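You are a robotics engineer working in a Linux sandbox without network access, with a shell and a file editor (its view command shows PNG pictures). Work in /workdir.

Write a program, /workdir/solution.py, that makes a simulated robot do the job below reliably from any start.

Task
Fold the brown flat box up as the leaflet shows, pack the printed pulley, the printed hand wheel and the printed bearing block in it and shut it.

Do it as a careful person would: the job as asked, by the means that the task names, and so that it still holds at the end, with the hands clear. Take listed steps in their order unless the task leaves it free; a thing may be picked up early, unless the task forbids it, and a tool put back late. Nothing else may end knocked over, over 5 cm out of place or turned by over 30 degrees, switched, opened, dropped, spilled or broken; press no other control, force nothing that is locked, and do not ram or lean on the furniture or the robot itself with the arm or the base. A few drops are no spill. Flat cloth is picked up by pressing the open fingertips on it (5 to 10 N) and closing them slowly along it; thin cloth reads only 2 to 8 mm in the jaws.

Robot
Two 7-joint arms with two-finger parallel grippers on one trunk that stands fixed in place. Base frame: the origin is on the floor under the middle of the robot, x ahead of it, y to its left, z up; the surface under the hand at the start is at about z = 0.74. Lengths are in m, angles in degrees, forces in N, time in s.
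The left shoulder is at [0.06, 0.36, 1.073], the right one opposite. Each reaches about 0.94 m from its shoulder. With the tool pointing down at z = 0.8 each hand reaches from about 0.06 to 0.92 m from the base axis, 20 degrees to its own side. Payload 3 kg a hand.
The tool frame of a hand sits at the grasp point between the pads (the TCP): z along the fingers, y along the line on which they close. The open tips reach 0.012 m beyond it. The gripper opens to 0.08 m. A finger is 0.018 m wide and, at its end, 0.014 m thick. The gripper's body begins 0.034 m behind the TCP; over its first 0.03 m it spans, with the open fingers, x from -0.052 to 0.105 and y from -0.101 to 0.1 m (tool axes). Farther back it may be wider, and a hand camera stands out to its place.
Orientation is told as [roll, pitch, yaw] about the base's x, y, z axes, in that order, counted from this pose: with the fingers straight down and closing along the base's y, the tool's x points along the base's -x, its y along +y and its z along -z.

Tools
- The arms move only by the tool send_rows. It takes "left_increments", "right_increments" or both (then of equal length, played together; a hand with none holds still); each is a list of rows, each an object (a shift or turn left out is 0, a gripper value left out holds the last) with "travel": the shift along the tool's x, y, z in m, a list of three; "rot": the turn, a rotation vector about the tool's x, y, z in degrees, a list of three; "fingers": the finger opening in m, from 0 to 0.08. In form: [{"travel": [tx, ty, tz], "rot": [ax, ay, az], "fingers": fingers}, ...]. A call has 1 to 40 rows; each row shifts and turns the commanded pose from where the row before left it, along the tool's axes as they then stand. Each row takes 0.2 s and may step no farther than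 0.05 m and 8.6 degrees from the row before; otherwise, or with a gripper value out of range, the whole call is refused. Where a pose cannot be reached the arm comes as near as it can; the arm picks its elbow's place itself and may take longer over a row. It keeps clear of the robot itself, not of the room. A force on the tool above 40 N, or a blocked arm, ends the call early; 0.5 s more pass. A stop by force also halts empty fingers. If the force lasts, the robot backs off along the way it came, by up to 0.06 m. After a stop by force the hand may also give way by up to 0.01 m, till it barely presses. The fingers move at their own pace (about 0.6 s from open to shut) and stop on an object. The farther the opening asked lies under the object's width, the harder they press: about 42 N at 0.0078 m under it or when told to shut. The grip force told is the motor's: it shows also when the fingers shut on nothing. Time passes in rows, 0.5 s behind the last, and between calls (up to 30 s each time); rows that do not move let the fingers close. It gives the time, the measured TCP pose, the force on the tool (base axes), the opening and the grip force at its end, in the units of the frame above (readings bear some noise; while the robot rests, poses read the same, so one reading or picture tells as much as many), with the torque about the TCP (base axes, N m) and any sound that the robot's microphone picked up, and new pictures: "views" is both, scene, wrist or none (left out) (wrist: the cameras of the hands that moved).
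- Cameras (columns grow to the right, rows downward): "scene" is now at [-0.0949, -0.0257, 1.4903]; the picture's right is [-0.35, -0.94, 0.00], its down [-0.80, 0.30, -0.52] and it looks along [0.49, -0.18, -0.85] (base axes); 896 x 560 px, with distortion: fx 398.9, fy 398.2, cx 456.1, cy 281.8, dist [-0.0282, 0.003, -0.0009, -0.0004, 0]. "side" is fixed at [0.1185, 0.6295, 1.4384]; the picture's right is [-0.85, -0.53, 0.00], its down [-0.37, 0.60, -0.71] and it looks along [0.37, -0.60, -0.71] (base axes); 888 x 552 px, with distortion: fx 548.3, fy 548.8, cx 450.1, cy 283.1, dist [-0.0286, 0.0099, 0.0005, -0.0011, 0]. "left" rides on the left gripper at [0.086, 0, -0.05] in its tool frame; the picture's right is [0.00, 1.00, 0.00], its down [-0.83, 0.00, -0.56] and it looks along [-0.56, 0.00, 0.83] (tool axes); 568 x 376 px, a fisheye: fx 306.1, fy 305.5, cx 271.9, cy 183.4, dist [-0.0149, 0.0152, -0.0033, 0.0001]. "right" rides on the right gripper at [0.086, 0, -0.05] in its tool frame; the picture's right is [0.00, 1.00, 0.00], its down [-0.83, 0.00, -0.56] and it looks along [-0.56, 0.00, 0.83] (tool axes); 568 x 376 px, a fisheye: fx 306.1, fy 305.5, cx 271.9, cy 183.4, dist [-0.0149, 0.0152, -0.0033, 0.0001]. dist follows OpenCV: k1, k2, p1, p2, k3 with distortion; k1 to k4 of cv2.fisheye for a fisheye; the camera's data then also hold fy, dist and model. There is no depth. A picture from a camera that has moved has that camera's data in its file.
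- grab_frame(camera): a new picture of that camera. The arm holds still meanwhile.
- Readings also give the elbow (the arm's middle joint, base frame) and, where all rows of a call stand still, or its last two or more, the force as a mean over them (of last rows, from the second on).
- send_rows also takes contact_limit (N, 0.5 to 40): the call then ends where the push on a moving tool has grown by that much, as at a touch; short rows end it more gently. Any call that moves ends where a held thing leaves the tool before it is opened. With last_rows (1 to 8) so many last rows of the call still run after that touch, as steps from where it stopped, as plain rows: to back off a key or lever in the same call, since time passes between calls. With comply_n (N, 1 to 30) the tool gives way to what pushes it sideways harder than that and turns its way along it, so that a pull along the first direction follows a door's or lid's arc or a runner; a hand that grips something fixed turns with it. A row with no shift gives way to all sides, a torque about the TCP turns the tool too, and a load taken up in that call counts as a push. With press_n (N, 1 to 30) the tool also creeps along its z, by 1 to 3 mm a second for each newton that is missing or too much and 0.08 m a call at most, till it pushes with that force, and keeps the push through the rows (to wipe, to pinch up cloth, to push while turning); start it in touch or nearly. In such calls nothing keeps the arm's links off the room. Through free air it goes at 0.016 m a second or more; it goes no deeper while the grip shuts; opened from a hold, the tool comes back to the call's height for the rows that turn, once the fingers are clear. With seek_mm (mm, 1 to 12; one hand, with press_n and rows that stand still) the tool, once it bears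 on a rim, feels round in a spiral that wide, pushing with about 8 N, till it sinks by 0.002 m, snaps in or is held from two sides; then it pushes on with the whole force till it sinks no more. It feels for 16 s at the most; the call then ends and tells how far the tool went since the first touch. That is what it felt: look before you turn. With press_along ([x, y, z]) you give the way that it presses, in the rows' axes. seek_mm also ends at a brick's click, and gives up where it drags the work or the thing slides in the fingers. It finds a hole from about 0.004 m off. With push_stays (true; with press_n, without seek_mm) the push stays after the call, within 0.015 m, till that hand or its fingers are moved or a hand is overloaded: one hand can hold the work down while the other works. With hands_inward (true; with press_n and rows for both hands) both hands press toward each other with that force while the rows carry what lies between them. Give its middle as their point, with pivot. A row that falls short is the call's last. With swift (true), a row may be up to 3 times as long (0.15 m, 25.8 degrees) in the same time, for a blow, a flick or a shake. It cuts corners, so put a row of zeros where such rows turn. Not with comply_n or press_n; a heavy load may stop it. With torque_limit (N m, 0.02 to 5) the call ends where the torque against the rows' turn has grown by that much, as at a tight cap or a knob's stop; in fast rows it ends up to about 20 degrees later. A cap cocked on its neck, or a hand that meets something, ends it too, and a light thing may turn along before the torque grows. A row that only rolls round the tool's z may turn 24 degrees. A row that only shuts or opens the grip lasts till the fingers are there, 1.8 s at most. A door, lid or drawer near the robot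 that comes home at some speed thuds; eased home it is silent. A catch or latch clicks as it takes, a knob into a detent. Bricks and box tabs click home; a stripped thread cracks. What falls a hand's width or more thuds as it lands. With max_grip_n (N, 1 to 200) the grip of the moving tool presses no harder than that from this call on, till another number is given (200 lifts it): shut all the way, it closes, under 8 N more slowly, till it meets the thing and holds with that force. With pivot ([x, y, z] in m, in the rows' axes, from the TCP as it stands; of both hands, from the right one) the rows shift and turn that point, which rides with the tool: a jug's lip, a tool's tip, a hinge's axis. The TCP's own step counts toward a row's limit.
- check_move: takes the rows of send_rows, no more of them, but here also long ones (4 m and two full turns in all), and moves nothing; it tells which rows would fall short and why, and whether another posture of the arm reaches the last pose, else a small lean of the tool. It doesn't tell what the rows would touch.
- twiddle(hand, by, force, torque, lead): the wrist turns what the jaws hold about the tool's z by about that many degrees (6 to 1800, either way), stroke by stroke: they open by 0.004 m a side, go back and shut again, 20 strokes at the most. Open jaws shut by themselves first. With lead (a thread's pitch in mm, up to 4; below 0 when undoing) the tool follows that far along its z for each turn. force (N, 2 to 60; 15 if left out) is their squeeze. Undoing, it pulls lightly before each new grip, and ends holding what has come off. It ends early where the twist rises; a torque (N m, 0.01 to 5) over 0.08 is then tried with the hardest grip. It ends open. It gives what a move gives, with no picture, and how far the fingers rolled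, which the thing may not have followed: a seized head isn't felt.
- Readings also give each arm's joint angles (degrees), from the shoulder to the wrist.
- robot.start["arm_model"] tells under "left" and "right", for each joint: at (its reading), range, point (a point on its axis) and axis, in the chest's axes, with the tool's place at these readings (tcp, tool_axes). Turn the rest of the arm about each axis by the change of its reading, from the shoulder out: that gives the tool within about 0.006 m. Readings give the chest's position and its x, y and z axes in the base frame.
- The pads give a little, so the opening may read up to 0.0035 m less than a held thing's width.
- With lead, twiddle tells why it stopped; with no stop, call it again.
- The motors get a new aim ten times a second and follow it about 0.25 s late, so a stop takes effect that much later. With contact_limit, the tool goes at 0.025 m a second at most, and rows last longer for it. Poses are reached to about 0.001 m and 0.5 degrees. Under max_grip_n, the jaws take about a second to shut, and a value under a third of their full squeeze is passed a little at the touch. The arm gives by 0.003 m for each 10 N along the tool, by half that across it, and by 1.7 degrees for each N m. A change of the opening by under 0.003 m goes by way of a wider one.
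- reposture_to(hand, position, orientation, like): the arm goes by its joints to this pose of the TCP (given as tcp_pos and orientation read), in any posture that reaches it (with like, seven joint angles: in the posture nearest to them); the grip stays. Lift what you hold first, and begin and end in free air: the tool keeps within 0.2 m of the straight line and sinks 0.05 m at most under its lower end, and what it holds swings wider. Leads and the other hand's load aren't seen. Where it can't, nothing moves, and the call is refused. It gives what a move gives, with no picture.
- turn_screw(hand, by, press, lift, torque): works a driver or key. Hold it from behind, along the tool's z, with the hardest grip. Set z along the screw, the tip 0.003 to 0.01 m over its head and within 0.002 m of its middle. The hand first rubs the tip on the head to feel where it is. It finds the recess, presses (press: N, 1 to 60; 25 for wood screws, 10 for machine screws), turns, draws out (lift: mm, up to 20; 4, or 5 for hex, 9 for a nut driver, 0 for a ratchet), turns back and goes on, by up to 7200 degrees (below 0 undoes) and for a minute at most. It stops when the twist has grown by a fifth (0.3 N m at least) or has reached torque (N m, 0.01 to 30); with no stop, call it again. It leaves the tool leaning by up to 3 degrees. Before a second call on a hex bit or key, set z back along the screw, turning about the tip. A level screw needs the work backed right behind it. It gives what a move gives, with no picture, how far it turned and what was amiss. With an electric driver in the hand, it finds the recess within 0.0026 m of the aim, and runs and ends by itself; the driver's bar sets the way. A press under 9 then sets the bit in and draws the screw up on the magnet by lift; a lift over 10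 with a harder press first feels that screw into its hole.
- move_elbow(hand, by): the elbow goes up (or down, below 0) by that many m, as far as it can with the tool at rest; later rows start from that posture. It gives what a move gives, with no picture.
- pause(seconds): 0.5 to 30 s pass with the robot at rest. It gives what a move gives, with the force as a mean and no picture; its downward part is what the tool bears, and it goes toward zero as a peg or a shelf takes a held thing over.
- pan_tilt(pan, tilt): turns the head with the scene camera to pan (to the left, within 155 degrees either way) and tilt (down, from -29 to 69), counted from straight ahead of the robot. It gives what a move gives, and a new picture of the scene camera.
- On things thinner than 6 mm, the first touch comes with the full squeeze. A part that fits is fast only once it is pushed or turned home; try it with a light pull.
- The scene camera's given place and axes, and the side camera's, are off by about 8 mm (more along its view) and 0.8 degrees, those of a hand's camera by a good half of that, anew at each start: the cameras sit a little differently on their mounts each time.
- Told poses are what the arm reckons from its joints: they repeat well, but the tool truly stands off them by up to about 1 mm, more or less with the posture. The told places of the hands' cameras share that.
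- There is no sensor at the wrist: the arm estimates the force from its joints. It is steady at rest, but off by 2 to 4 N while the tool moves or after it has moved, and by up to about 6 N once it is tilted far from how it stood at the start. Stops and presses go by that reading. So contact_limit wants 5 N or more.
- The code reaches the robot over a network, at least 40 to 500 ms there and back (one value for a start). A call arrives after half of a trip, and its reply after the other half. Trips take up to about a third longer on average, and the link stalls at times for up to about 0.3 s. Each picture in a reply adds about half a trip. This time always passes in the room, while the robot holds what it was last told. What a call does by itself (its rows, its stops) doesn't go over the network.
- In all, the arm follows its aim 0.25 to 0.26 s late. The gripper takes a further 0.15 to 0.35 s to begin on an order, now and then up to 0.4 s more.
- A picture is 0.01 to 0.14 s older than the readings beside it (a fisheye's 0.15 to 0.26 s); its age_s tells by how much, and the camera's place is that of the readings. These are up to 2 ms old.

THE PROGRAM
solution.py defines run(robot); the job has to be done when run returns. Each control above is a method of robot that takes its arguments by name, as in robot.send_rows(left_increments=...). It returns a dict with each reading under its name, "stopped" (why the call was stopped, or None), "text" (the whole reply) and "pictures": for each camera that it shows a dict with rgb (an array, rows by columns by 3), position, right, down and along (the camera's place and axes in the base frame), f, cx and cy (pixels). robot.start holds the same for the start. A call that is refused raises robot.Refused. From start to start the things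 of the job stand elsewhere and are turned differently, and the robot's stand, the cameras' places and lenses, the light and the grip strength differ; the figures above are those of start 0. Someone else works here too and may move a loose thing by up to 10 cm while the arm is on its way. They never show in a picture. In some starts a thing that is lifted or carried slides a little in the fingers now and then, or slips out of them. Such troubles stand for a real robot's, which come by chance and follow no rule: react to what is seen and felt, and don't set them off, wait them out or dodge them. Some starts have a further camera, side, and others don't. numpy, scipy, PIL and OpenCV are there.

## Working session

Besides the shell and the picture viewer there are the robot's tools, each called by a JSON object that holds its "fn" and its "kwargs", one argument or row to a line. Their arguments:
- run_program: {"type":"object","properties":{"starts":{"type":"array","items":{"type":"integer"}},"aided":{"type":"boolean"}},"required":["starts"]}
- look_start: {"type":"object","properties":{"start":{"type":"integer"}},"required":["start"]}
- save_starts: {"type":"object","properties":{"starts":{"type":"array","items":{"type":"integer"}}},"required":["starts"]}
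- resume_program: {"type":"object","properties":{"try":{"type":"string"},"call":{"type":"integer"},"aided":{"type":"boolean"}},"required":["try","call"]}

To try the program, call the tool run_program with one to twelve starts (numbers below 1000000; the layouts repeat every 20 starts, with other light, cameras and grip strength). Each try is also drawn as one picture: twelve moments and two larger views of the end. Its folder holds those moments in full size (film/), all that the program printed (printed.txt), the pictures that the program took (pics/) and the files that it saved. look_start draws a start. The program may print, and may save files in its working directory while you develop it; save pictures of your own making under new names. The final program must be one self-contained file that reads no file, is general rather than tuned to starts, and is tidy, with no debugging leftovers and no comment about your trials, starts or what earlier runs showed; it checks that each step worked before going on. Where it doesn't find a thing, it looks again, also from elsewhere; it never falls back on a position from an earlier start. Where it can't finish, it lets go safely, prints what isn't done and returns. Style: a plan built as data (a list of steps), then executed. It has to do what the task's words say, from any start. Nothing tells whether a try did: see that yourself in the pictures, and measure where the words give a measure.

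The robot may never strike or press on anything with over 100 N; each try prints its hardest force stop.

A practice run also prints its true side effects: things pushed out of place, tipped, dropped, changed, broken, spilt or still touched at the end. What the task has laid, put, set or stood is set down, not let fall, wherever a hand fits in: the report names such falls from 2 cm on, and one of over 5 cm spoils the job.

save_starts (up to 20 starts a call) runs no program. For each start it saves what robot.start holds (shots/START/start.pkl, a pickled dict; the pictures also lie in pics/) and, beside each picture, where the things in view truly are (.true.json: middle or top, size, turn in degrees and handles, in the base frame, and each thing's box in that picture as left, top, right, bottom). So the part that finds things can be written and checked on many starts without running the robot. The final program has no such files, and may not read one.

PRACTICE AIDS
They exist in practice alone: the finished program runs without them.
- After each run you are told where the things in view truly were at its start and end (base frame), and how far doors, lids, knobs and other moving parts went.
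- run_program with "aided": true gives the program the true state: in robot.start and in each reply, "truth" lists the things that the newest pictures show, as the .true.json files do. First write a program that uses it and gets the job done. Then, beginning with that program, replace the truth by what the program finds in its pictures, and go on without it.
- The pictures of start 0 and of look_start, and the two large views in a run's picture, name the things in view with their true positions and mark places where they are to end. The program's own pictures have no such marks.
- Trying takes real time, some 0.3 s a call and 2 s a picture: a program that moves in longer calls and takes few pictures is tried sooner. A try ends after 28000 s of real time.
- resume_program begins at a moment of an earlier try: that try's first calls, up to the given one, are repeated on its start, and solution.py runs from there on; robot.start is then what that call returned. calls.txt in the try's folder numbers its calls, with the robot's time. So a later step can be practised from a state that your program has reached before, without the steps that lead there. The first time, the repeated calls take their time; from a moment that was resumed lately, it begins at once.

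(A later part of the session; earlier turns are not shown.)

```bash
cd /workdir; cat dev/plan.py; cat dev/core.py
```

```text
# ---------------------------------------------------------------- the plan

# A step's action and its check are each a method of the job, followed by its arguments.
Step = namedtuple('Step', 'name action check')
PLAN = [
    Step('find the flat box', (Job.survey,), (Job.found,)),
    Step('fold the near side up', (Job.fold_side, 'near'), (Job.stands, 'near side', 86, 76)),
    Step('make room for the far side', (Job.slide, 'side'), (Job.in_place, 'side')),
    Step('fold the far side up', (Job.fold_side, 'far'), (Job.stands, 'far side', 86, 76)),
    Step('make room for the ears', (Job.slide, 'ears'), (Job.in_place, 'ears')),
    *[Step(f'fold the {where} {end} ear in', (Job.fold_ear, where, end), (Job.stands, f'{where} {end} ear', 88, 65))
      for end in ALONG for where in ACROSS],
    Step('raise the front wall', (Job.raise_front,), (Job.front_raised,)),
    Step('roll the front wall over and lock it', (Job.roll_front,), (Job.front_locked,)),
    *[Step(f'pack the {name}', (Job.pack, name), (Job.packed, name)) for name in PARTS],
    Step('make room for the wings', (Job.slide, 'wings'), (Job.in_place, 'wings')),
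    Step('fold the far wing in', (Job.fold_far_wing,), (Job.stands, 'far wing', 92, 83)),
    Step('fold the near wing in', (Job.fold_near_wing,), (Job.stands, 'near wing', 92, 83)),
    Step('make room for the lid', (Job.slide, 'lid'), (Job.in_place, 'lid')),
    Step('fold the flap in', (Job.fold_flap,), (Job.stands, 'flap', 64, 52)),
    Step('raise the back wall and shut the lid', (Job.shut,), (Job.is_shut,)),
]
ATTEMPTS = 5


def attempt(job, step, *tasks):
    """Runs tasks up to the first trouble, after which the hands let go; gives the last one's answer."""
    try:
        return [method(job, *arguments) for method, *arguments in tasks][-1]
    except (Trouble, job.robot.Refused) as trouble:
        print(f'{step.name}: {trouble}')
        job.let_go()


def run(robot):
    job = Job(robot)
    for number, step in enumerate(PLAN):
        for _ in range(ATTEMPTS):
            attempt(job, step, (Job.keep_in_place,), step.action)
            if attempt(job, step, step.check):
                break
        else:
            job.let_go()
            print('Not done:', '; '.join(left.name for left in PLAN[number:]))
            return
    print('The box is folded, packed and shut.')
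"""Folds a flat mailer box up with two arms, packs three printed parts in it and shuts it."""
import re
from collections import namedtuple

import cv2
import numpy as np
from scipy.spatial.transform import Rotation

HANDS = ('left', 'right')
TOOL_DOWN = np.diag([-1.0, 1.0, -1.0])
TIP_AHEAD = 0.012           # finger ends beyond the TCP
FINGER_Y = 0.0135           # pad to the outer face of a finger's end
FINGER_X = 0.009            # half a finger's width
TABLE_Z = 0.74
SHOULDER = {'left': np.array([0.06, 0.36]), 'right': np.array([0.06, -0.36])}


class Trouble(Exception):
    """A step did not come out as it should."""


def sind(a):
    return np.sin(np.radians(a))


def cosd(a):
    return np.cos(np.radians(a))


def turn2(a):
    return np.array([[cosd(a), -sind(a)], [sind(a), cosd(a)]])


def wrap(a):
    return (a + 180.0) % 360.0 - 180.0


# ---------------------------------------------------------------- poses
# A pose is [x, y, z, yaw, lean_x, lean_y, jaws]: the middle of the finger ends, the turn about the
# vertical, the way the wrist leans (degrees) and the opening.

def pose(x, y, z, yaw, lean=(0, 0), jaws=0.0):
    return np.array([x, y, z, yaw, lean[0], lean[1], jaws], float)


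def axes_of(p):
    lean = Rotation.from_rotvec(np.radians([-p[5], p[4], 0.0]))
    return (lean * Rotation.from_euler('z', p[3], degrees=True)).as_matrix() @ TOOL_DOWN


def corner_drop(p):
    """How far the lowest corner of the fingers lies under their middle."""
    R = axes_of(p)
    return FINGER_X * abs(R[2, 0]) + (FINGER_Y + p[6] / 2) * abs(R[2, 1])


def raised(p, dz):
    return p + np.array([0, 0, dz, 0, 0, 0, 0])


def changed(p, **parts):
    q = np.array(p, float)
    for name, value in parts.items():
        q[dict(x=0, y=1, z=2, yaw=3, lean=slice(4, 6), jaws=6)[name]] = value
    return q


class Frame:
    """A place and a turn on the table."""

    def __init__(self, x, y, yaw):
        self.xy, self.yaw = np.array([x, y], float), float(yaw)

    def point(self, xy):
        return self.xy + np.asarray(xy, float) @ turn2(self.yaw).T

    def local(self, xy):
        return (np.asarray(xy, float) - self.xy) @ turn2(self.yaw)

    def out(self, p):
        return np.r_[self.point(p[:2]), p[2] + TABLE_Z, p[3] + self.yaw, turn2(self.yaw) @ p[4:6], p[6]]

    def into(self, p):
        return np.r_[self.local(p[:2]), p[2] - TABLE_Z, p[3] - self.yaw, p[4:6] @ turn2(self.yaw), p[6]]


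class Arms:
    """Moves both hands along lists of poses and keeps track of what they were told."""

    def __init__(self, robot):
        self.robot, self.last, self.clicks, self.undone = robot, robot.start, 0, {}
        self.aim = {hand: pose(0, 0, 0, 0, jaws=self.last[hand + '_gripper_width']) for hand in HANDS}
        for hand in HANDS:
            self.aim[hand][3] = {'left': -75, 'right': 90}[hand]
            self.settle(hand)

    def take(self, reply):
        self.last = reply
        self.clicks += str(reply.get('heard')).count('click')

    def measured(self, hand):
        Q = Rotation.from_euler('xyz', self.last[hand + '_orientation'], degrees=True).as_matrix()
        up = Q[:, 2]
        slant = np.hypot(up[0], up[1])
        lean = up[:2] / max(slant, 1e-9) * np.degrees(np.arctan2(slant, up[2]))
        Z = Rotation.from_rotvec(np.radians([lean[1], -lean[0], 0.0])).as_matrix() @ Q
        yaw = self.aim[hand][3] + wrap(np.degrees(np.arctan2(Z[1, 0], Z[0, 0])) - self.aim[hand][3])
        return np.r_[np.array(self.last[hand + '_tcp_pos']) - TIP_AHEAD * up, yaw, lean, self.width(hand)]

    def width(self, hand):
        return self.last[hand + '_gripper_width']

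    def force(self, hand):
        return np.array(self.last[hand + '_ft_force'])

    def give(self, hand, force):
        """How far the arm yields to a force on the tool."""
        radial = self.aim[hand][:2] - SHOULDER[hand]
        radial /= np.linalg.norm(radial)
        along, up = force[:2] @ radial, force[2]
        return 1e-3 * np.r_[0.33 * force[:2] + radial * (0.13 * along + 0.17 * up), 0.39 * up + 0.17 * along]

    def settle(self, hand):
        """Takes the measured pose as the commanded one."""
        self.aim[hand] = changed(self.measured(hand), jaws=self.aim[hand][6])

    def rows(self, hand, goal, step, turn):
        """The rows that take a hand's aim to a pose."""
        now, count = self.aim[hand], 1
        while True:
            way = np.linspace(now, goal, count + 1)
            axes = [axes_of(p) for p in way]
            tcps = [p[:3] - TIP_AHEAD * R[:, 2] for p, R in zip(way, axes)]
            shifts = [R.T @ (b - a) for R, a, b in zip(axes, tcps, tcps[1:])]
            turns = [Rotation.from_matrix(A.T @ B).as_rotvec(degrees=True) for A, B in zip(axes, axes[1:])]
            over = max(np.linalg.norm(shifts, axis=1).max() / step, np.linalg.norm(turns, axis=1).max() / turn,
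                       abs(goal[3] - now[3]) / count / turn)
            if over <= 1.001:
                break
            count = max(count + 1, int(count * over))
        self.aim[hand] = np.array(goal, float)
        return [{'travel': shift.tolist(), 'rot': rot.tolist(), 'fingers': float(np.clip(goal[6], 0, 0.08))}
                for shift, rot in zip(shifts, turns)]

    def move(self, ways, step=0.04, turn=8.0, **options):
        """Plays {hand: [poses]}; tells why it stopped, or None. After a stop, `undone` holds what each hand had before it."""
        legs = {hand: [self.rows(hand, goal, step, turn) for goal in poses] for hand, poses in ways.items()}
        rows = {hand: sum(leg, []) for hand, leg in legs.items()}
        count = max(map(len, rows.values()))
        for first in range(0, count, 40):
            part = {hand + '_increments': (r + [{}] * (count - len(r)))[first:first + 40] for hand, r in rows.items()}
            self.take(self.robot.send_rows(**part, **options))
            stopped = self.last['stopped']
            if stopped:
                played = first + int((re.findall(r'row (\d+)', stopped) + [40])[0]) - 1
                self.undone = {hand: [self.aim[hand]] for hand in HANDS}
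                for hand, leg in legs.items():
                    done = np.searchsorted(np.cumsum([len(r) for r in leg[:-1]]), played)
                    self.undone[hand] = list(ways[hand][done:])
                for hand in ways if self.touched() else HANDS:
                    self.settle(hand)
                return stopped

    def touched(self):
        """Whether the last move ended at a touch that was asked for."""
        return 'as was asked' in (self.last['stopped'] or '')

    def reposture(self, hand, goal, like):
        """Goes to a pose by the joints, in the posture nearest to the given one."""
        R = axes_of(goal)
        angles = Rotation.from_matrix(R @ TOOL_DOWN).as_euler('xyz', degrees=True)
        self.last = self.robot.reposture_to(hand=hand, position=(goal[:3] - TIP_AHEAD * R[:, 2]).tolist(),
                                            orientation=angles.tolist(), like=list(like))
        self.aim[hand] = changed(goal, jaws=self.aim[hand][6])
        self.settle(hand)

    def joints(self, hand):
        return np.array(self.last[hand + '_joint angles'])

    def pause(self, seconds):
        self.take(self.robot.pause(seconds=seconds))
```

```bash
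cd /workdir; sed -n 1,420p dev/steps.py
```

```text
# ---------------------------------------------------------------- the hands, in the box's frame

CLEAR = 0.13                # finger ends at this height pass over the walls
REST = {'left': pose(0.55, 0.5, 0.96, -90), 'right': pose(0.55, -0.3, 0.96, 90)}
POSTURE = {'left': [-55, 1, 39, 133, 0, 46, -106], 'right': [-12, -1, 19, 136, 0, 45, -83]}
AWAY = {'left': 1, 'right': -1}
OTHER = {'left': 'right', 'right': 'left'}


class Panel:
    """A flat panel as one finger works on it: `crease` is the point of its crease in line with the finger."""

    def __init__(self, crease, outward, length, yaw, face=FINGER_Y):
        self.crease, self.outward = np.array(crease, float), np.array(outward, float)
        self.length, self.yaw, self.face = length, yaw, face

    def finger(self, out, up, lean=(0, 0)):
        """The hand with its foremost lower edge so far out from the crease and so high."""
        p = pose(*(self.crease + self.outward * (out + self.face)), up, self.yaw, lean)
        return raised(p, corner_drop(p))


class Hands:
    """Moves and touches that the steps are made of."""

    def __init__(self, robot):
        self.robot, self.arms, self.box, self.gripper = robot, Arms(robot), Frame(0, 0, 0), None

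    def at(self, hand):
        return self.box.into(self.arms.aim[hand])

    def reached(self, hand):
        return self.box.into(self.arms.measured(hand))

    def lag(self, hand):
        return (self.reached(hand) - self.at(hand))[:3]

    def felt(self, hand):
        force = self.arms.force(hand)
        return np.r_[force[:2] @ turn2(self.box.yaw), force[2]]

    def go(self, step=0.04, turn=8.0, options=None, **ways):
        """Moves hands along poses; tells whether a touch that was asked for ended the move.

        A jolt, or a thing that leaves the jaws, stops both hands; they take up their work again slowly, after a jolt only once."""
        ways, options, jolts = {hand: [self.box.out(p) for p in poses] for hand, poses in ways.items()}, options or {}, 0
        for _ in range(4):
            stopped = self.arms.move(ways, step, turn, **options)
            if 'out of reach' in self.arms.last['text']:
                raise Trouble('a pose is out of reach')
            if not stopped or self.arms.touched():
                return bool(stopped)
            jolts += 'left the tool' not in stopped
            if jolts > 1:
                break
            undone, step = self.arms.undone, min(step, 0.008)
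            for hand in set(HANDS) - set(ways):
                self.arms.move({hand: undone[hand]}, 0.004)
            ways = {hand: undone[hand] for hand in ways}
        raise Trouble(f'a move was cut short: {stopped}')

    def over(self, hand, goal, height=CLEAR):
        """The way up, across and down to a pose."""
        now, top = self.at(hand), max(height, goal[2])
        return [changed(now, z=max(now[2], top)), changed(goal, z=top), goal]

    def easy_yaw(self, hand, yaw):
        """Of a yaw and its opposite, the one nearer to the middle of the wrist's range, as the arm stands."""
        middle = self.at(hand)[3] - AWAY[hand] * (self.arms.joints(hand)[6] + 45)
        return middle + (yaw - middle + 90) % 180 - 90

    def rest(self, *hands):
        """Takes hands up and out of the way, and their arms back to the usual posture."""
        ways = {hand: [changed(self.at(hand), z=max(CLEAR, self.at(hand)[2])), self.box.into(REST[hand])]
                for hand in hands if np.abs(self.arms.aim[hand] - REST[hand]).max() > 1e-6}
        if ways:
            self.go(**ways)
        self.gripper = None
        for hand in ways:
            if np.abs(self.arms.joints(hand) - POSTURE[hand]).max() > 12 or np.abs(self.lag(hand)).max() > 0.003:
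                self.arms.reposture(hand, REST[hand], POSTURE[hand])

    def let_go(self):
        """Sets down what a hand carries, opens what grips, and draws both hands up."""
        for hand in HANDS:
            self.arms.settle(hand)
            gripping = hand == self.gripper and self.arms.width(hand) - self.at(hand)[6] > 0.0012
            if gripping and self.arms.width(hand) > 0.03:
                self.arms.move({hand: [self.box.out(changed(self.at(hand), z=0.01))]}, contact_limit=7)
            if gripping:
                self.arms.move({hand: [changed(self.arms.aim[hand], jaws=min(0.08, self.arms.width(hand) + 0.045))]},
                               max_grip_n=200)
        self.arms.move({hand: [raised(self.arms.aim[hand], np.clip(0.2 - self.at(hand)[2], 0.01, 0.13))] for hand in HANDS}, step=0.015)

    def loaded(self, hand, p, force):
        """Where to aim so that the hand stands at p while this force acts on it."""
        R = turn2(self.box.yaw)
        give = self.arms.give(hand, np.r_[R @ force[:2], force[2]])
        return p - np.r_[give[:2] @ R, give[2], 0, 0, 0, 0]

    def pin(self, hand, spot, drag=(0, 0), newtons=26, level=CARD, hover=0.002):
        """Presses the card on the table and keeps on pressing; drags on it against the other hand's push."""
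        want = np.r_[-np.array(drag, float), newtons]
        self.arms.settle(hand)
        self.go(**{hand: [changed(spot, z=level + corner_drop(spot) + hover)]}, step=0.02)
        idle, touch = self.felt(hand), changed(spot, z=level + 0.5 * corner_drop(spot))
        way = [touch, self.loaded(hand, touch, 0.8 * want)]
        for _ in range(4):
            self.go(**{hand: way}, step=0.004)
            lack = want - (self.felt(hand) - idle)
            if np.abs(lack).max() < 3:
                return
            way = [self.loaded(hand, way[-1], np.clip(lack, -9, 9))]
        if abs(lack[2]) > 7:
            raise Trouble('the card could not be held down')

    def feel_floor(self, hand, panel):
        """A height just clear of the table, from a light touch on the flat panel."""
        spot = panel.finger(panel.length - 0.012, 0)
        self.go(**{hand: [changed(spot, z=self.at(hand)[2]), changed(spot, z=CARD + 0.003)]}, step=0.015)
        self.arms.settle(hand)
        for depth in (0.0015, 0.003, 0.0045):
            self.go(**{hand: [changed(spot, z=CARD - depth)]}, step=0.0015)
            top = self.reached(hand)[2]
            if top - (CARD - depth) > 0.0012:
                self.go(**{hand: [changed(spot, z=0.008)]})
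                return top - CARD + 0.0009
        raise Trouble('no card under the fingers')

    def feel_rim(self, hand, panel, floor):
        """Comes down beside a panel and in until it touches; tells how far out its rim is."""
        outside = panel.length + 0.005
        self.go(**{hand: [panel.finger(outside, np.clip(self.at(hand)[2], 0.008, 0.04)), panel.finger(outside, floor + 0.0015)]},
                step=0.015)
        self.arms.settle(hand)
        self.go(**{hand: [panel.finger(outside, floor)]}, step=0.001)
        idle = self.felt(hand)
        for out in panel.length - np.arange(0, 0.0121, 0.002):
            self.go(**{hand: [panel.finger(out, floor)]}, step=0.0015)
            lag = self.lag(hand)[:2] @ panel.outward
            if lag / 0.0004 + (self.felt(hand) - idle)[:2] @ panel.outward > 5.5:
                return out + lag
        raise Trouble('the rim of a panel was not felt')

    def bears(self, hand, panel):
        """Whether a panel holds the hand back from moving inward."""
        return (self.lag(hand) / 0.0004 + self.felt(hand))[:2] @ panel.outward > 3

    def lift_panel(self, hand, panel, floor, top=34, bite=11, hold=0):
        """Lifts a flat panel by friction on its rim, so that it keeps a small angle; tells how far off its rim lay."""
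        for lower in (0, 0.0002, 0.0003, 0.0003, 0.0004, 0.0004):
            shift = self.feel_rim(hand, panel, floor - lower) - panel.length
            way = []
            for a in np.linspace(0, top, 7):
                p = panel.finger(shift + panel.length * cosd(a), floor - lower + panel.length * sind(a))
                way.append(self.loaded(hand, p, np.r_[panel.outward * bite, -0.25 * bite * (a > 0)]))
            self.go(**{hand: way}, step=0.0025)
            held = self.bears(hand, panel)
            if held and hold:
                self.arms.pause(hold)
            self.go(**{hand: [panel.finger(panel.length + 0.008, panel.length * sind(top))]}, step=0.015)
            if held:
                return shift
        raise Trouble('a panel could not be lifted')

    def sweep_panel(self, hand, panel, floor, top, reach, lean=(0, 0), start=10, hold=6, firmly=False):
        """Pushes a lifted panel over and holds it there until the crease has set; `firmly` presses it to its stop."""
        L = panel.length
        shift = self.feel_rim(hand, panel, floor) - L * cosd(start) if start < 20 else 0
        if abs(shift) > 0.008:
            raise Trouble('a panel is not where it was')
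        way = []
        for a in np.linspace(start, top, int((top - start) / 10) + 2):
            if a < 90:
                out, up = L * cosd(a) + CARD / 2 * sind(a), np.clip(L * sind(a) - 0.008, floor + 0.001, reach)
                if start >= 20:
                    up = min(up, np.interp(a, [55, 88], [0.012, reach]))
                force = np.r_[panel.outward * np.interp(a, [20, 60], [10, 6]), np.interp(a, [20, 70], [-2, 0])]
            else:
                out, up = reach * cosd(a) + CARD / 2 * sind(a), CARD / 2 + reach * sind(a) - CARD / 2 * cosd(a)
                out -= firmly * np.interp(a, [100, top], [0, 0.005])
                force = 0.2 / reach * np.r_[panel.outward * sind(a), -cosd(a)]
            p = panel.finger(shift + out, up, np.array(lean) * np.interp(out, [0.01, 0.035], [1, 0]))
            way.append((a, self.loaded(hand, p, force)))
        self.go(**{hand: [p for a, p in way]}, step=0.007)
        for _ in range(4 * firmly):
            if self.lag(hand)[2] < 0.005:
                self.go(**{hand: [raised(self.at(hand), -0.0025)]}, step=0.0025)
        self.arms.pause(hold)
        self.go(**{hand: [way[-1][1]]}, step=0.003)
        self.go(**{hand: [p for a, p in way[::-1] if a >= 70] + [panel.finger(L + 0.008, reach + 0.005)]}, step=0.015)

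    def start_panel(self, hand, panel, top, reach, lean=(0, 0), hold=2):
        """Folds a panel that lies flat."""
        self.go(**{hand: [panel.finger(panel.length + 0.006, 0.04)]})
        floor = self.feel_floor(hand, panel)
        self.lift_panel(hand, panel, floor)
        self.sweep_panel(hand, panel, floor, top, reach, lean, hold=hold)

    def finish_panel(self, hand, panel, top, reach, lean, **how):
        """Folds on a panel that stands up a little."""
        self.go(**{hand: [panel.finger(panel.length + 0.008, 0.04), panel.finger(panel.length + 0.008, 0.01)]})
        self.sweep_panel(hand, panel, 0.004, top, reach, lean, start=25, **how)


# ---------------------------------------------------------------- looking

HEAD_AIMS = ((8, 52), (25, 45), (-15, 52))
VIEW_HEIGHT, VIEW_LEAN, VIEW_REACH, VIEW_LIMIT = 0.18, 22, 0.68, (0.8, 0.32)


class Eyes(Hands):
    """Keeps the box's place and the angles of its panels up to date."""

    def __init__(self, robot):
        super().__init__(robot)
        self.angles, self.mounts = {}, {camera: np.zeros(6) for camera in MOUNT_SPREAD}
        self.scene, self.table, self.head, self.lost = None, None, None, False

    def picture(self, camera):
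        around = (0.5, 0.1)
        if camera != 'scene':
            around = self.arms.aim[camera][:2]
            self.arms.pause(0.5)
        return Picture(camera, self.robot.grab_frame(camera=camera)['pictures'][camera], self.mounts, around)

    def view(self, target, yaw=0):
        """A picture from the right hand's camera, looking down on a place on the table from as near as it reaches."""
        ahead = turn2(yaw) @ (1, 0)
        tips = np.minimum(target + 0.027 * ahead, VIEW_LIMIT)
        wrist = tips + 0.11 * ahead - SHOULDER['right']
        back = wrist * min(0, VIEW_REACH / np.linalg.norm(wrist) - 1)
        goal = pose(*(tips + 0.45 * back), TABLE_Z + VIEW_HEIGHT, yaw, VIEW_LEAN * ahead + 110 * back, 0.08)
        self.go(right=self.over('right', self.box.into(goal)))
        return self.picture('right')

    def expect_unmoved(self):
        """Raises if card or a part shows where the last look had bare table."""
        scene = self.picture('scene')
        fresh = np.max([scene.card()] + [6 * scene.shade(part) for part in PARTS.values()], axis=0) * self.scene.bare()
        if cv2.morphologyEx(fresh, cv2.MORPH_OPEN, np.ones((2, 2), np.uint8)).sum() > 80:
            raise Trouble('something on the table has been moved')

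    def approach(self, **goals):
        """Brings hands over their work, and makes sure that all still lies as it did."""
        self.go(**{hand: self.over(hand, goal) for hand, goal in goals.items()})
        self.expect_unmoved()

    def scan(self, near, reach, turn, shapes, calibrate=False):
        """Finds the box with the scene camera, which turns elsewhere if it must."""
        self.rest(*HANDS)
        for aim in sorted(HEAD_AIMS, key=lambda aim: aim != self.head):
            if aim != self.head:
                self.head = aim
                self.arms.take(self.robot.pan_tilt(pan=aim[0], tilt=aim[1]))
            self.scene = self.picture('scene')
            box, shape = search_box(self.scene, near, reach, turn, self.angles, shapes)
            box, _, _ = fit_box([self.scene], box, {**self.angles, **shape}, dict.fromkeys(shape, 12), calibrate, (0.03, 0.02, 0.012, 0.006))
            box, angles, share = recognise([self.scene], box, self.angles, shapes)
            if share > 0.5:
                return box, angles
        raise Trouble('the box was not found')

    def survey(self):
        """Finds the flat box, and corrects the cameras' mounts by its outline."""
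        box, _ = self.scan(Frame(0.55, 0.1, 0), 0.5, 180, [{}], calibrate=True)
        box.yaw = wrap(box.yaw)
        pictures = [self.scene] + [self.view(box.point((0, 0.04)), yaw) for yaw in (180, 90, 0)]
        self.rest('right')
        self.expect_unmoved()
        self.box, _, share = fit_box(pictures, box, {}, {}, True)
        if share < 0.5:
            raise Trouble('the pictures of the box do not agree')
        self.table = Table(self.scene, self.box, {})

    def found(self):
        return self.table is not None

    def look(self, shapes=({},), at=0.0):
        """Looks at the box anew. `shapes` are the angles that the last step may have left, the likeliest first.

        The hand's camera takes a closer look at this place along the box, unless that is None."""
        reach, turn = (0.3, 60) if self.lost else (0.15, 25)
        self.lost = True
        box, angles = self.scan(self.box, reach, turn, shapes)
        if at is not None:
            pictures = [self.scene, self.view(box.point((0, at)))]
            self.rest('right')
            self.expect_unmoved()
            box, angles, share = recognise(pictures, box, self.angles, shapes)
            if share < 0.5:
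                raise Trouble('the pictures of the box do not agree')
        self.box, self.angles, self.lost = box, angles, False
        self.table = Table(self.scene, box, angles)

    def stands(self, name, usual, least):
        """Looks whether a panel stays folded up by at least this angle."""
        self.look([{name: a} for a in sorted(range(0, 111, 10), key=lambda a: abs(a - usual))],
                  at=np.mean(PANELS[name][3], axis=0)[1])
        return self.angles[name] >= least


# ---------------------------------------------------------------- the steps

# Where the box is best laid for a stretch of the work, between which bounds and up to which turn the arms can do that
# work, and which rectangles (x, y to x, y in the box's frame) want free table.
Stage = namedtuple('Stage', 'best low high turn room')
STAGES = {'side': Stage((0.46, 0.12), (0.36, 0.02), (0.5, 0.28), 7, [(-0.075, -0.15, 0.24, 0.2), (-0.075, -0.2, 0.09, 0.31)]),
          'ears': Stage((0.46, 0.12), (0.39, 0.02), (0.5, 0.24), 7, [(-0.075, -0.15, 0.17, 0.31), (-0.075, -0.2, 0.09, 0.31)]),
          'wings': Stage((0.47, -0.07), (0.36, -0.09), (0.49, 0.0), 7, [(-0.075, 0.15, 0.23, 0.36), (-0.075, -0.13, 0.11, 0.15)]),
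          'lid': Stage((0.47, -0.07), (0.44, -0.09), (0.49, 0.0), 2.5, [(-0.075, -0.19, 0.14, 0.4)])}
LID_REACH = FLAP_Y - END_Y
GRIP_Z = 0.01
FRONT_ROOM = (-0.022, -0.245), (0.024, -0.1)
FLOOR_HOLD = pose(-0.035, 0.048, 0.03, -90, (12, 8))


class Job(Eyes):
    def __init__(self, robot):
        super().__init__(robot)
        self.stage, self.goals, self.curled = None, [], False

    def place_for(self, stage):
        """The place with the most room, also between the front wall and the parts that still lie about."""
        best, low, high, _, room = STAGES[stage]
        room = [Grid(r[:2], r[2:], 0.005).xy for r in room]
        about = [place.xy for name, place in self.table.parts.items() if not self.holds(name)]

        def cost(xy):
            lack = sum(1 - ROOM.read(self.table.top, xy + points).mean() for points in room)
            return 30 * lack + 10 * crowding(np.reshape(about, (-1, 2)) - xy).sum() + np.linalg.norm(xy - best)

        return Frame(*min(Grid(low, np.add(high, 0.001), 0.01).xy.reshape(-1, 2), key=cost), 0)

    def lies_at(self, goal, stage, slack=1):
        return (np.linalg.norm(self.box.xy - goal.xy) < 0.02 * slack
                and abs(wrap(self.box.yaw - goal.yaw)) < STAGES[stage].turn * slack)

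    def keep_in_place(self):
        """Slides the box back if it has strayed, unless the lid leans over it."""
        if self.lost:
            raise Trouble('the place of the box is not known')
        if self.goals and not self.lies_at(self.goals[-1], self.stage, 2) and self.opening() > 120:
            self.slide(self.stage)
            self.look()

    def slide(self, stage):
        """Takes the box by its near side and slides it to its place, turning it where it is farthest from its neighbours."""
        goal, angle = self.place_for(stage), self.angles['near side']
        self.stage, self.goals = stage, self.goals * (stage == self.stage) + [goal]
        if self.lies_at(goal, stage):
            return
        turning = min(self.box.xy[0], goal.xy[0]), max(self.box.xy[1], goal.xy[1])
        way = [(*self.box.xy, self.box.yaw), (*turning, self.box.yaw), (*turning, goal.yaw), (*goal.xy, goal.yaw)]
        self.make_way(np.vstack([rim[0, :, :2] for a, b in zip(way, way[1:]) for place in np.linspace(a, b, 20)
                                 for rim in folded(Frame(*place), self.angles).values()]))
        grip = pose(-SIDE_X - 0.032 * cosd(angle), -0.03, CARD / 2 + 0.032 * sind(angle), 90, (angle - 90, 0), 0.035)
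        above = grip + np.array([-0.05 * cosd(angle), 0, 0.05, 0, 0, 0, 0])
        self.approach(right=above)
        self.go(right=[grip], step=0.02)
        self.grip_card('right', changed(grip, jaws=0))
        self.go(right=[self.box.into(Frame(*place).out(changed(grip, jaws=0))) for place in way[1:]], step=0.012, turn=3)
        self.box = goal
        self.go(right=[grip])
        self.go(right=[above])

    def in_place(self, stage):
        """Whether the box lies where a new look would have it, or where a second look has sent it."""
        self.look()
        return any(self.lies_at(goal, stage) for goal in [self.place_for(stage)] + self.goals[1:] * (stage == self.stage))

    def make_way(self, points):
        """Sets aside the parts that lie at these points of the table, where the box or a hand is to go."""
        for name in PARTS:
            if name in self.table.parts and not self.holds(name) and self.table.gap(points, name) < -0.004:
                self.carry(name, self.spot_aside(name, points), 0)
                self.look(at=None)
                if name in self.table.parts and self.table.gap(points, name) < -0.004:
                    raise Trouble(f'the {name} still lies in the way')

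    def keep_free(self, low, high):
        """Makes way for a hand in a rectangle of the box's frame."""
        self.make_way(self.box.point(Grid(np.minimum(low, high), np.maximum(low, high), 0.004).xy.reshape(-1, 2)))

    def grip_card(self, hand, grip, thickness=CARD):
        self.gripper = hand
        self.go(**{hand: [grip]}, step=0.004)
        if not -0.002 < self.arms.width(hand) - thickness < 0.003:
            raise Trouble('the jaws did not close on the card as they should')

    def fold_side(self, where):
        sx, hand = ACROSS[where], {'near': 'right', 'far': 'left'}[where]
        s, holder = AWAY[hand], OTHER[hand]
        hold = pose(-sx * 0.025, -s * 0.045, 0.03, 0, (-sx * 12, -s * 18))
        middle, end = (Panel((sx * SIDE_X, s * y), (sx, 0), SIDE_L, -s * 90) for y in (0.018, 0.066))
        self.keep_free((sx * 0.13, -0.09), (sx * 0.195, 0.09))
        self.approach(**{holder: hold, hand: changed(middle.finger(SIDE_L + 0.006, 0.1), y=s * 0.05)})
        self.pin(holder, hold, (sx * 4, 0))
        if self.angles.get(where + ' side', 0) < 25:
            self.start_panel(hand, middle, 66, 0.036)
        self.finish_panel(hand, end, 140, 0.041, (0, s * 11), hold=9, firmly=True)

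    def fold_ear(self, where, end):
        """Takes an ear in the jaws and turns it about its crease."""
        sx, sy, side, top = ACROSS[where], ALONG[end], self.angles[where + ' side'], 152
        hand = 'left' if (where, end) == ('far', 'back') else 'right'
        hold = pose(0, -0.17, 0.03, 90, jaws=0.07) if hand == 'left' else pose(0.055, 0.295, 0.03, -90, (15, 12))
        up, out = np.array([sx * cosd(side), 0, sind(side)]), np.array([sx * sind(side), 0, -cosd(side)])
        root = np.array([sx * SIDE_X, sy * SIDE_Y, CARD / 2]) + 0.03 * up
        self.go(**{OTHER[hand]: self.over(OTHER[hand], hold),
                   hand: self.over(hand, pose(*root[:2], CLEAR, self.at(hand)[3], jaws=0.03))})
        first = self.easy_yaw(hand, 90 + sx * sy * top / 2) - sx * sy * top / 2

        def grip(a, jaws, lift=0.0):
            p = root + 0.045 * (np.array([0, sy * cosd(a), 0]) - out * sind(a)) + lift * up
            return pose(*p, first + sx * sy * a, (sx * (90 - side), 0), jaws)

        start = max(0, self.angles.get(f'{where} {end} ear', 0))
```

```bash
cd /workdir; sed -n 420,800p dev/steps.py
```

```text
        start = max(0, self.angles.get(f'{where} {end} ear', 0))
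        self.approach(**{hand: grip(start, 0.03, 0.05)})
        self.pin(OTHER[hand], hold, newtons=24)
        self.arms.settle(hand)
        self.go(**{hand: [grip(start, 0.03)]}, step=0.02)
        self.grip_card(hand, grip(start, 0.001))
        self.go(**{hand: [grip(a, 0.001) for a in np.linspace(start, top, 20)[1:]]}, turn=8.2)
        self.arms.pause(5)
        self.go(**{hand: [grip(a, 0.001) for a in np.linspace(top, 92, 9)[1:]]})
        self.go(**{hand: [grip(92, 0.025)]})
        self.go(**{hand: [grip(92, 0.025, 0.055)]}, step=0.02)

    def raise_front(self):
        front = Panel((0, -END_Y), (0, -1), FRONT_L, 0)
        self.keep_free(*FRONT_ROOM)
        self.approach(left=FLOOR_HOLD, right=front.finger(FRONT_L - 0.012, 0.06))
        self.pin('left', FLOOR_HOLD, (0, -3))
        floor = self.feel_floor('right', front)
        shift = self.lift_panel('right', front, floor, top=28, hold=3)
        self.go(right=[front.finger(FRONT_L + 0.005, 0.01), front.finger(FRONT_L + 0.005, floor + 0.0015)], step=0.015)
        self.arms.settle('right')
        self.go(right=[front.finger(FRONT_L + 0.004, floor), pusher(0, floor, shift)], step=0.0015)
        self.go(right=[pusher(a, floor, shift) for a in (5, 10, 15, 20, 25, 30, 40, 50, 60, 70, 80, 90)], step=0.005)
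        self.arms.pause(4)
        self.go(right=[pusher(a, floor, shift) for a in (75, 60, 45, 35)] + [front.finger(FRONT_L + 0.005, 0.07)], step=0.015)

    def roll_front(self):
        """Rolls the front wall's inner half over the ears and down to the floor, and presses its tabs into their slots."""
        self.keep_free(*FRONT_ROOM)
        if self.front_doubled():
            self.approach(right=roller(-0.0695, 0.08, 0, 0.04))
        else:
            self.curl_front()
            self.double_front()
        self.latch_front()

    def curl_front(self):
        """Folds the wall's top over. It presses the ears down, which stands the sides upright; easing off lets them slip under it."""
        start, hook = min(30, self.angles['front'] - 15), roller(-0.165, 0.068, 40, 0.05)
        self.approach(left=FLOOR_HOLD, right=hook if self.curled else changed(pusher(start, jaws=0.024), y=-0.235))
        self.pin('left', FLOOR_HOLD, (0, -3))
        self.arms.settle('right')
        if self.curled:
            way = [(-0.058, 0.068, 40, 0.05)]
        else:
            self.go(right=[pusher(a, jaws=0.024) for a in np.linspace(start, 100, 8)], step=0.006)
            way = [(-0.077, 0.074, 28, 0.036), (-0.07, 0.068, 40, 0.046)]
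        self.curled = True
        for spot in way + [(-0.079, 0.062, 42, 0.024), (-0.079, 0.05, 40, 0.023), (-0.079, 0.056, 40, 0.023), (-0.078, 0.048, 36, 0.023)]:
            self.go(right=[roller(*spot)], step=0.005)

    def double_front(self):
        """Wipes the inner wall down and pinches it to the outer one; the arm helps the jaws by pulling against the held lid."""
        hold = pose(0, 0.2, 0.03, -90, (15, 0))
        self.go(left=self.over('left', hold))
        self.pin('left', hold, (0, 3), 28)
        for spot in ((-0.0625, 0.047, 25, 0.036), (-0.06, 0.038, 12, 0.036), (-0.0586, 0.026, 0, 0.036), (-0.0635, 0.0135, 0, 0.031)):
            if self.lag('right')[2] > 0.009:
                raise Trouble('the inner wall sits on the ears')
            self.go(right=[roller(*spot)], step=0.004)
        self.gripper = 'right'
        self.go(right=[roller(-0.071, 0.0145, 0, 0.023), roller(-0.078, 0.0145, 0, 0.016), roller(-0.0895, 0.0145)], step=0.002)
        for pull in (0.004, 0.008, 0.012, 0.015):
            if self.arms.width('right') > 0.0105:
                self.go(right=[roller(-0.0895 - pull, 0.015)], step=0.002)
                self.arms.pause(2)
        self.go(right=[roller(-0.0895, 0.0145)], step=0.004)
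        self.rest('left')

    def latch_front(self):
        """With the doubled wall between the jaws, presses on it with the palm until the tabs click; then with the finger ends."""
        pinch, top, clicks = roller(-0.0895, 0.0145), pose(0, -0.088, 0.1, 90), self.arms.clicks
        if self.at('right')[2] > 0.03:
            self.go(right=[changed(pinch, jaws=0.04)], step=0.02)
        self.grip_card('right', pinch, 3 * CARD)
        self.go(right=[pinch], options={'max_grip_n': 6})
        for z in (0.002, -0.001, -0.003, -0.005, -0.006):
            if self.arms.clicks < clicks + 2 and self.felt('right')[2] < 29:
                self.go(right=[changed(pinch, z=z)], step=0.002)
                self.arms.pause(2)
        self.go(right=[changed(pinch, z=0.007)], step=0.004)
        self.go(right=[changed(pinch, z=0.007, jaws=0.05)], options={'max_grip_n': 200})
        self.go(right=[changed(pinch, z=0.1, jaws=0.05), top, changed(top, z=0.06)], step=0.02)
        self.go(right=[changed(top, z=0.044)], step=0.002)
        self.arms.pause(3)
        self.go(right=[changed(top, z=0.07)], step=0.01)

    def front_raised(self):
        self.look([{'front': f, 'top': t} for t in (0, 25, 50) for f in range(60, -1, -10)], at=-0.12)
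        return self.angles['front'] > 22

    def front_locked(self):
        self.look([{'front': f, 'top': 90, 'inner': 90} for f in (90, 80, 70)]
                  + [{'front': f, 'top': t, 'inner': i} for t, i in ((50, 0), (25, 0), (0, 0), (50, 40)) for f in range(90, -1, -10)], at=-0.07)
        return self.front_doubled() and self.arms.clicks >= 2

    def front_doubled(self):
        return self.angles['front'] > 82 and self.angles['top'] + self.angles.get('inner', 0) > 145

    def holds(self, name, gap=-0.02):
        """Whether a part lies in the box, this far from its walls."""
        place = self.table.parts.get(name)
        return bool(place) and (np.abs(self.box.local(place.point(outline_of(PARTS[name])))) < (0.085 - gap, 0.084 - gap)).all()

    def locate(self, name):
        """A part's place: from the scene camera or else from the hand's, which looks round the box for it."""
        if name in self.table.parts:
            return self.table.parts[name]
        for spot in ((0, 0), (0.12, -0.25), (-0.06, -0.25), (0.2, 0), (0, 0.25)):
            target = self.box.point(spot)
            place = find_part(self.view(target), PARTS[name], Grid(target - 0.25, target + 0.25, 0.002))
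            if place:
                return place
        raise Trouble(f'the {name} was not found')

    def grip_for(self, name, place):
        """A grip across a part with room for the fingers; close to the shoulder the wrist leans away from it."""
        part, inside = PARTS[name], np.abs(self.box.local(place.xy)).max() < SIDE_X
        jaws = min(0.08, part.width + (0.014 if inside else 0.028))
        fingers = np.array([(x, s * (jaws / 2 + y)) for x in (-FINGER_X, 0, FINGER_X) for y in np.linspace(0, FINGER_Y, 3) for s in (-1, 1)])
        card = np.vstack([rim[0] for rim in folded(self.box, self.angles).values()])
        walls = card[card[:, 2] > TABLE_Z + 0.008, :2]

        def merit(yaw):
            points = Frame(*place.xy, self.box.yaw + yaw).point(fingers)
            room = min(self.table.room(points, name), np.linalg.norm(points[:, None] - walls, axis=2).min(initial=1) - 0.004, 0.012)
            return room + 0.01 * ROOM.read(self.table.top, points).mean() - 0.00005 * abs(yaw)

        yaws = range(-60, 121, 15) if part.length == part.width else [(place.yaw - self.box.yaw + 60) % 180 - 60]
        yaw, radial = max(yaws, key=merit), self.box.local(place.xy) - self.box.local(SHOULDER['right'])
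        ahead = turn2(yaw) @ (1, 0)
        lean = np.interp(np.linalg.norm(radial), [0.28, 0.35], [13, 0]) * (ahead @ radial > 0)
        return pose(*self.box.local(place.xy), GRIP_Z + CARD * inside, yaw, lean * ahead, jaws)

    def spot_for(self, name):
        """A part's own place in the box, or the nearest one that is free for it and the fingers."""
        part = PARTS[name]
        points = np.vstack([outline_of(part), [(x, s * (part.width / 2 + 0.02)) for x in (-FINGER_X, FINGER_X) for s in (-1, 1)]])

        def merit(xy):
            room = min(self.table.room(self.box.point(xy + points), name), 0.08 - np.abs(xy + points).max(), 0.004)
            return room - 0.02 * np.linalg.norm(xy - part.place)

        return max(Grid((-0.05, -0.05), (0.051, 0.051), 0.004).xy.reshape(-1, 2), key=merit)

    def spot_aside(self, name, points):
        """The nearest spot on the table that is well clear of its edge, the other parts, these points and the folding."""
        around = 0.045 * CIRCLE
        spots = [xy for xy in Grid((0.3, -0.45), (0.76, 0.1), 0.01).xy.reshape(-1, 2)
                 if 0.37 < np.linalg.norm(xy - SHOULDER['right']) < 0.72 and ROOM.read(self.table.top, xy + around).all()
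                 and self.table.room(xy, name) > 0.055 and np.linalg.norm(points - xy, axis=1).min() > 0.05]
        if not spots:
            raise Trouble(f'there is no free spot for the {name}')
        return self.box.local(min(spots, key=lambda xy: np.linalg.norm(xy - self.table.parts[name].xy)
                                  + 10 * sum(crowding(place.local(xy)) for place in [self.box] + self.goals[-1:])))

    def pack(self, name):
        self.carry(name, self.spot_for(name), CARD)

    def carry(self, name, spot, level):
        """Picks a part up and sets it down at a spot of the box's frame."""
        part, place = PARTS[name], self.locate(name)
        for _ in range(4):
            grip = self.grip_for(name, place)
            self.go(right=self.over('right', changed(grip, z=0.062), 0.1))
            seen = find_part(self.picture('right'), part, Grid(place.xy - 0.15, place.xy + 0.15, 0.001))
            if not seen:
                raise Trouble(f'the {name} is gone from under the hand')
            moved, place = np.linalg.norm(seen.xy - place.xy), seen
            if moved < 0.015:
                break
        else:
            raise Trouble(f'the {name} does not lie still')
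        grip = self.grip_for(name, place)
        self.go(right=[changed(grip, z=0.062), changed(grip, z=0.032)], step=0.02)
        if self.go(right=[grip], step=0.005, options={'contact_limit': 8}):
            raise Trouble(f'the fingers met something beside the {name}')
        down = pose(*spot, GRIP_Z + level - 0.0005, 0, (np.hypot(*grip[4:6]), 0))
        self.gripper = 'right'
        across = np.linspace(changed(grip, jaws=0), down, 10)
        across[:, 2] = np.interp(np.abs(across[:, :2]).max(axis=1), [0.16, 0.22], [0.078, 0.045])
        for way, step in (([changed(grip, jaws=0)], 0.01), ([changed(grip, z=0.025, jaws=0)], 0.004), (across, 0.025), ([changed(down, z=0.036)], 0.02)):
            self.go(right=way, step=step)
            if abs(self.arms.width('right') - part.width) > 0.008:
                raise Trouble(f'the {name} is not in the jaws')
        self.go(right=[down], step=0.004, options={'contact_limit': 7})
        opened = changed(self.at('right'), jaws=self.arms.width('right') + 0.012)
        self.go(right=[opened])
        self.go(right=[changed(opened, z=0.09)], step=0.025)

    def packed(self, *names):
        """Looks from above whether these parts lie in the box, clear of its walls."""
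        self.look(at=None)
        above = self.view(self.box.xy)
        for name, part in PARTS.items():
            place = find_part(above, part, Grid(self.box.xy - 0.12, self.box.xy + 0.12, 0.001))
            if place and np.abs(self.box.local(place.xy)).max() < SIDE_X:
                self.table.parts[name] = place
        return all(self.holds(name, 0.005) for name in names)

    def repack(self):
        """Packs anew what has shifted against a wall or out of the box."""
        for _ in range(len(PARTS) + 1):
            if self.packed(*PARTS):
                return self.rest('right')
            self.pack(next(name for name in PARTS if not self.holds(name, 0.005)))
        raise Trouble('a part does not lie clear of the walls')

    def fold_far_wing(self):
        hold, wing = pose(-0.018, 0.205, 0.03, 90, (-18, -8)), Panel((WING_X, 0.276), (1, 0), WING_L, -90)
        self.approach(right=hold, left=changed(wing.finger(WING_L + 0.006, 0.1), y=0.33))
        self.pin('right', hold, (5, 0))
        if self.angles.get('far wing', 0) < 25:
            self.start_panel('left', wing, 156, 0.034, (0, 14), hold=6)
        else:
            self.finish_panel('left', wing, 160, 0.034, (0, 14))

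    def fold_near_wing(self):
        near, wide = pose(0.014, 0.285, 0.03, 0, (14, 18)), pose(0.03, 0.302, 0.03, 0, (14, 18))
        wing, flat = Panel((-WING_X, 0.212), (-1, 0), WING_L, 90), self.angles.get('near wing', 0) < 25
        self.approach(left=near if flat else wide, right=changed(wing.finger(WING_L + 0.006, 0.1), y=0.18))
        if flat:
            self.pin('left', near, (-5, 0))
            self.start_panel('right', wing, 68, 0.03)
            self.go(left=[changed(near, z=0.015), changed(wide, z=0.015)], step=0.015)
        self.pin('left', wide, (-3, 0), 28)
        self.finish_panel('right', wing, 162, 0.035, (0, -18))

    def fold_flap(self):
        """Folds the flap only so far that it keeps some spring, with which it holds the lid shut."""
        hold = pose(0.025, 0.207, 0.03, 90, (0, -5))
        lifted, pushed = Panel((-0.028, FLAP_Y), (0, 1), FLAP_L, 0), Panel((0, FLAP_Y), (0, 1), FLAP_L, -90, FINGER_X)
        flat = self.angles.get('flap', 0) < 25
        start = (lifted if flat else pushed).finger(FLAP_L + 0.008, 0.06)
        self.approach(right=hold, left=start)
        self.pin('right', hold, (0, 4))
        if flat:
            floor = self.feel_floor('left', lifted)
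            self.lift_panel('left', lifted, floor)
            self.go(left=[changed(start, y=start[1] + 0.02, z=0.1), pushed.finger(FLAP_L + 0.02, 0.1), pushed.finger(FLAP_L + 0.008, 0.03)])
            self.sweep_panel('left', pushed, floor + 0.001, 114, 0.032, (0, 20))
        else:
            self.finish_panel('left', pushed, 116, 0.032, (0, 20))

    def opening(self):
        return 180 - self.angles.get('back', 0) - self.angles.get('lid', 0)

    def shut(self):
        """Shuts the lid from as far open as it stands, with the box held down by its front wall."""
        opening, hold = self.opening(), pose(0, -0.0845, 0.08, 90, (0, -35))
        if opening > 168:
            self.repack()
        self.approach(right=hold if opening > 40 else changed(hold, y=-0.15),
                      left=self.flap_grip(0, 0.036, 0.065) if opening > 168 else raised(leaner(FLAP_Y + 0.01, 0.06, 32), 0.07))
        if opening > 40:
            self.pin('right', hold, (0, 2), 23, WALL + 0.003, 0.003)
        if opening > 168:
            self.raise_lid()
        if opening > 40 and self.angles.get('lid', 0) > 30:
            self.prop_back()
        else:
            self.lean_lid()
        self.tuck_flap()

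    def flap_grip(self, a, jaws, up=0.022):
        """The hand on the flap, so far from its crease, while the lid is raised by this angle."""
        lean = 90 - self.angles['flap'] - 0.72 * a
        return pose(0, END_Y + LID_REACH * cosd(a) + up * sind(lean), CARD / 2 + LID_REACH * sind(a) + up * cosd(lean), 0, (0, lean), jaws)

    def raise_lid(self):
        """Takes the flap and swings the back wall up until it keeps an angle."""
        grip = self.flap_grip
        self.arms.settle('left')
        self.go(left=[grip(0, 0.036)], step=0.02)
        self.grip_card('left', grip(0, 0))
        for top in (18, 36, 54, 72):
            self.go(left=[grip(top - a, 0) for a in (12, 6, 0)], step=0.015)
            if self.felt('right')[2] < 10 or self.reached('right')[2] < WALL:
                self.go(left=[grip(a, 0) for a in range(top, -1, -6)], step=0.015)
                raise Trouble('the box has slipped from under the hand')
        self.arms.pause(3)
        self.go(left=[grip(a, 0) for a in np.linspace(72, 26, 5)[1:]], step=0.025)
        self.go(left=[grip(26, 0.036)])
        self.go(left=[grip(26, 0.036, 0.065)])

    def lean_lid(self):
        """Pushes the lid from behind until the back wall stands and the lid leans over the box."""
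        def swing(a, jaws):
            return leaner(END_Y + LID_REACH * cosd(a), LID_REACH * sind(a) - np.interp(a, [50, 90], [0.008, 0.03]),
                          np.interp(a, [40, 90], [32, 42]), jaws)

        behind = leaner(FLAP_Y + 0.01, 0.06, 32)
        self.go(left=[changed(behind, z=self.at('left')[2]), behind])
        self.go(left=[swing(a, 0) for a in (18, 24, 30, 36, 43, 50, 60)], step=0.012)
        self.go(left=[swing(60, jaws) for jaws in np.arange(0.01, 0.081, 0.01)] + [swing(a, 0.08) for a in (70, 80, 90)], step=0.012)
        self.go(left=[leaner(END_Y - r * cosd(a) + CARD / 2 * sind(a), WALL + r * sind(a) + CARD / 2 * cosd(a), 44, 0.08)
                      for a, r in ((80, 0.13), (70, 0.115), (60, 0.1), (50, 0.09), (45, 0.085))], step=0.008)
        self.go(left=[astride(40)], step=0.005)

    def prop_back(self):
        """Stands the back wall up under a lid that is creased already, and swings the other finger over the lid."""
        self.go(left=[propper(0.28, 0.07, -90), propper(0.22, 0.026, -90)])
        arc = [(END_Y + CARD / 2 + 0.038 * cosd(a), 0.038 * sind(a)) for a in (40, 55, 70, 86)]
        self.go(left=[propper(*spot, -90) for spot in arc], step=0.006)
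        self.go(left=[propper(*arc[-1], turn) for turn in range(-80, 1, 10)] + [astride(40)], step=0.005, turn=4)

    def tuck_flap(self):
        """Lowers the lid while the other hand pushes the flap in behind the front wall."""
        def lower(angles, newtons, **ways):
            self.go(left=[self.loaded('left', astride(a), np.array([0, 0.5, newtons])) for a in angles], **ways, step=0.003, turn=1.2)

        clear = changed(self.at('right'), z=0.061)
        self.go(right=[clear], step=0.004)
        self.go(right=[changed(clear, y=clear[1] - 0.015, z=0.068), changed(clear, y=-0.16, z=0.075), tucker(-0.15, 0.095)], step=0.015)
        self.arms.settle('right')
        lower((33, 26, 19), 3)
        self.go(right=[tucker(-0.118, 0.099)], step=0.01)
        self.go(right=[tucker(*spot) for spot in ((-0.112, 0.095), (-0.108, 0.086), (-0.104, 0.078), (-0.097, 0.071), (-0.088, 0.067), (-0.078, 0.065))],
                step=0.003)
        lower((16, 12), 5)
        lower((8,), 5, right=[tucker(-0.0805, 0.065), tucker(-0.083, 0.065)])
        self.go(right=[tucker(-0.135, 0.065)], step=0.01)
        lower((4, 0, -2), 6)
        self.arms.pause(6)
        self.go(left=[raised(self.at('left'), 0.012)], step=0.002)
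        self.go(left=[raised(self.at('left'), 0.08)], step=0.015)

    def is_shut(self):
        self.look([{'back': 90, 'lid': a, 'flap': 90} for a in (90, 85, 80, 70, 60, 45, 30, 15)]
                  + [{'back': b, 'lid': a} for b in range(80, -1, -10) for a in (60, 45, 30, 15, 0)], at=None)
        return self.angles['back'] > 80 and self.opening() < 4


def crowding(xy):
    """How far a part at these places in the box's frame reaches into the room that the folding needs."""
    x, y = np.moveaxis(xy, -1, 0)
    return np.maximum(0, y + np.interp(np.abs(x), [0.05, 0.07, 0.115, 0.135, 0.17, 0.2], [0.28, 0.24, 0.24, 0.18, 0.18, -1]))


def roller(y, z, lean=0, jaws=0.0):
    """The hand at the front wall, with the lower edge of its inner pad at y, z."""
    return pose(0, y - jaws / 2 * cosd(lean), z - jaws / 2 * sind(lean), 0, (0, -lean), jaws)


def pusher(a, floor=0.0, shift=0.0, jaws=0.0):
    """The hand under the front wall's rim while the wall rises to this angle."""
    r, lean = shift + np.interp(a, [0, 20, 45, 60, 100], [0.105, 0.101, 0.095, 0.092, 0.089]), np.interp(a, [30, 90], [0, 25])
    return roller(-END_Y - r * cosd(a) - FINGER_Y * cosd(lean), floor + r * sind(a) - FINGER_Y * sind(lean), lean, jaws)


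def leaner(y, z, lean, jaws=0.0):
    """The hand behind the lid, with the lower outer edge of its foremost finger at y, z."""
    span = FINGER_Y + jaws / 2
    return pose(0, y + span * cosd(lean), z - span * sind(lean), 0, (0, lean), jaws)


def tucker(y, z):
    """The hand before the front wall, with the foremost edge of its shut fingers at y, z."""
    lean = 20
    return pose(0, y - FINGER_X * cosd(lean), z - FINGER_X * sind(lean), 90, (0, -lean))


def propper(y, z, turn):
    """The open hand behind the back wall, turned aside about its lower finger, whose foremost corner is at y, z."""
    p = pose(FINGER_X, y, z, turn, turn2(turn) @ (0, 44 + turn / 4) - (0, turn / 4.5), 0.08)
    return p - np.r_[axes_of(p) @ (-FINGER_X, 0.04, 0), 0, 0, 0, 0]


def astride(a):
    """The open hand with one finger behind the back wall and the other on the lid, which stands open by this angle.

    That finger slides back on the lid at first, so that the box does not creep forward."""
    r = np.interp(a, [-2, 8, 19, 40], [0.077, 0.067, 0.065, 0.072])
    y, z = END_Y - r * cosd(a) + CARD / 2 * sind(a), WALL + r * sind(a) + CARD / 2 * cosd(a)
    lean = np.degrees(np.arccos((END_Y + CARD / 2 - y) / 0.08))
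    return pose(0, y + 0.04 * cosd(lean), z - 0.04 * sind(lean), 0, (0, lean), 0.08)
```

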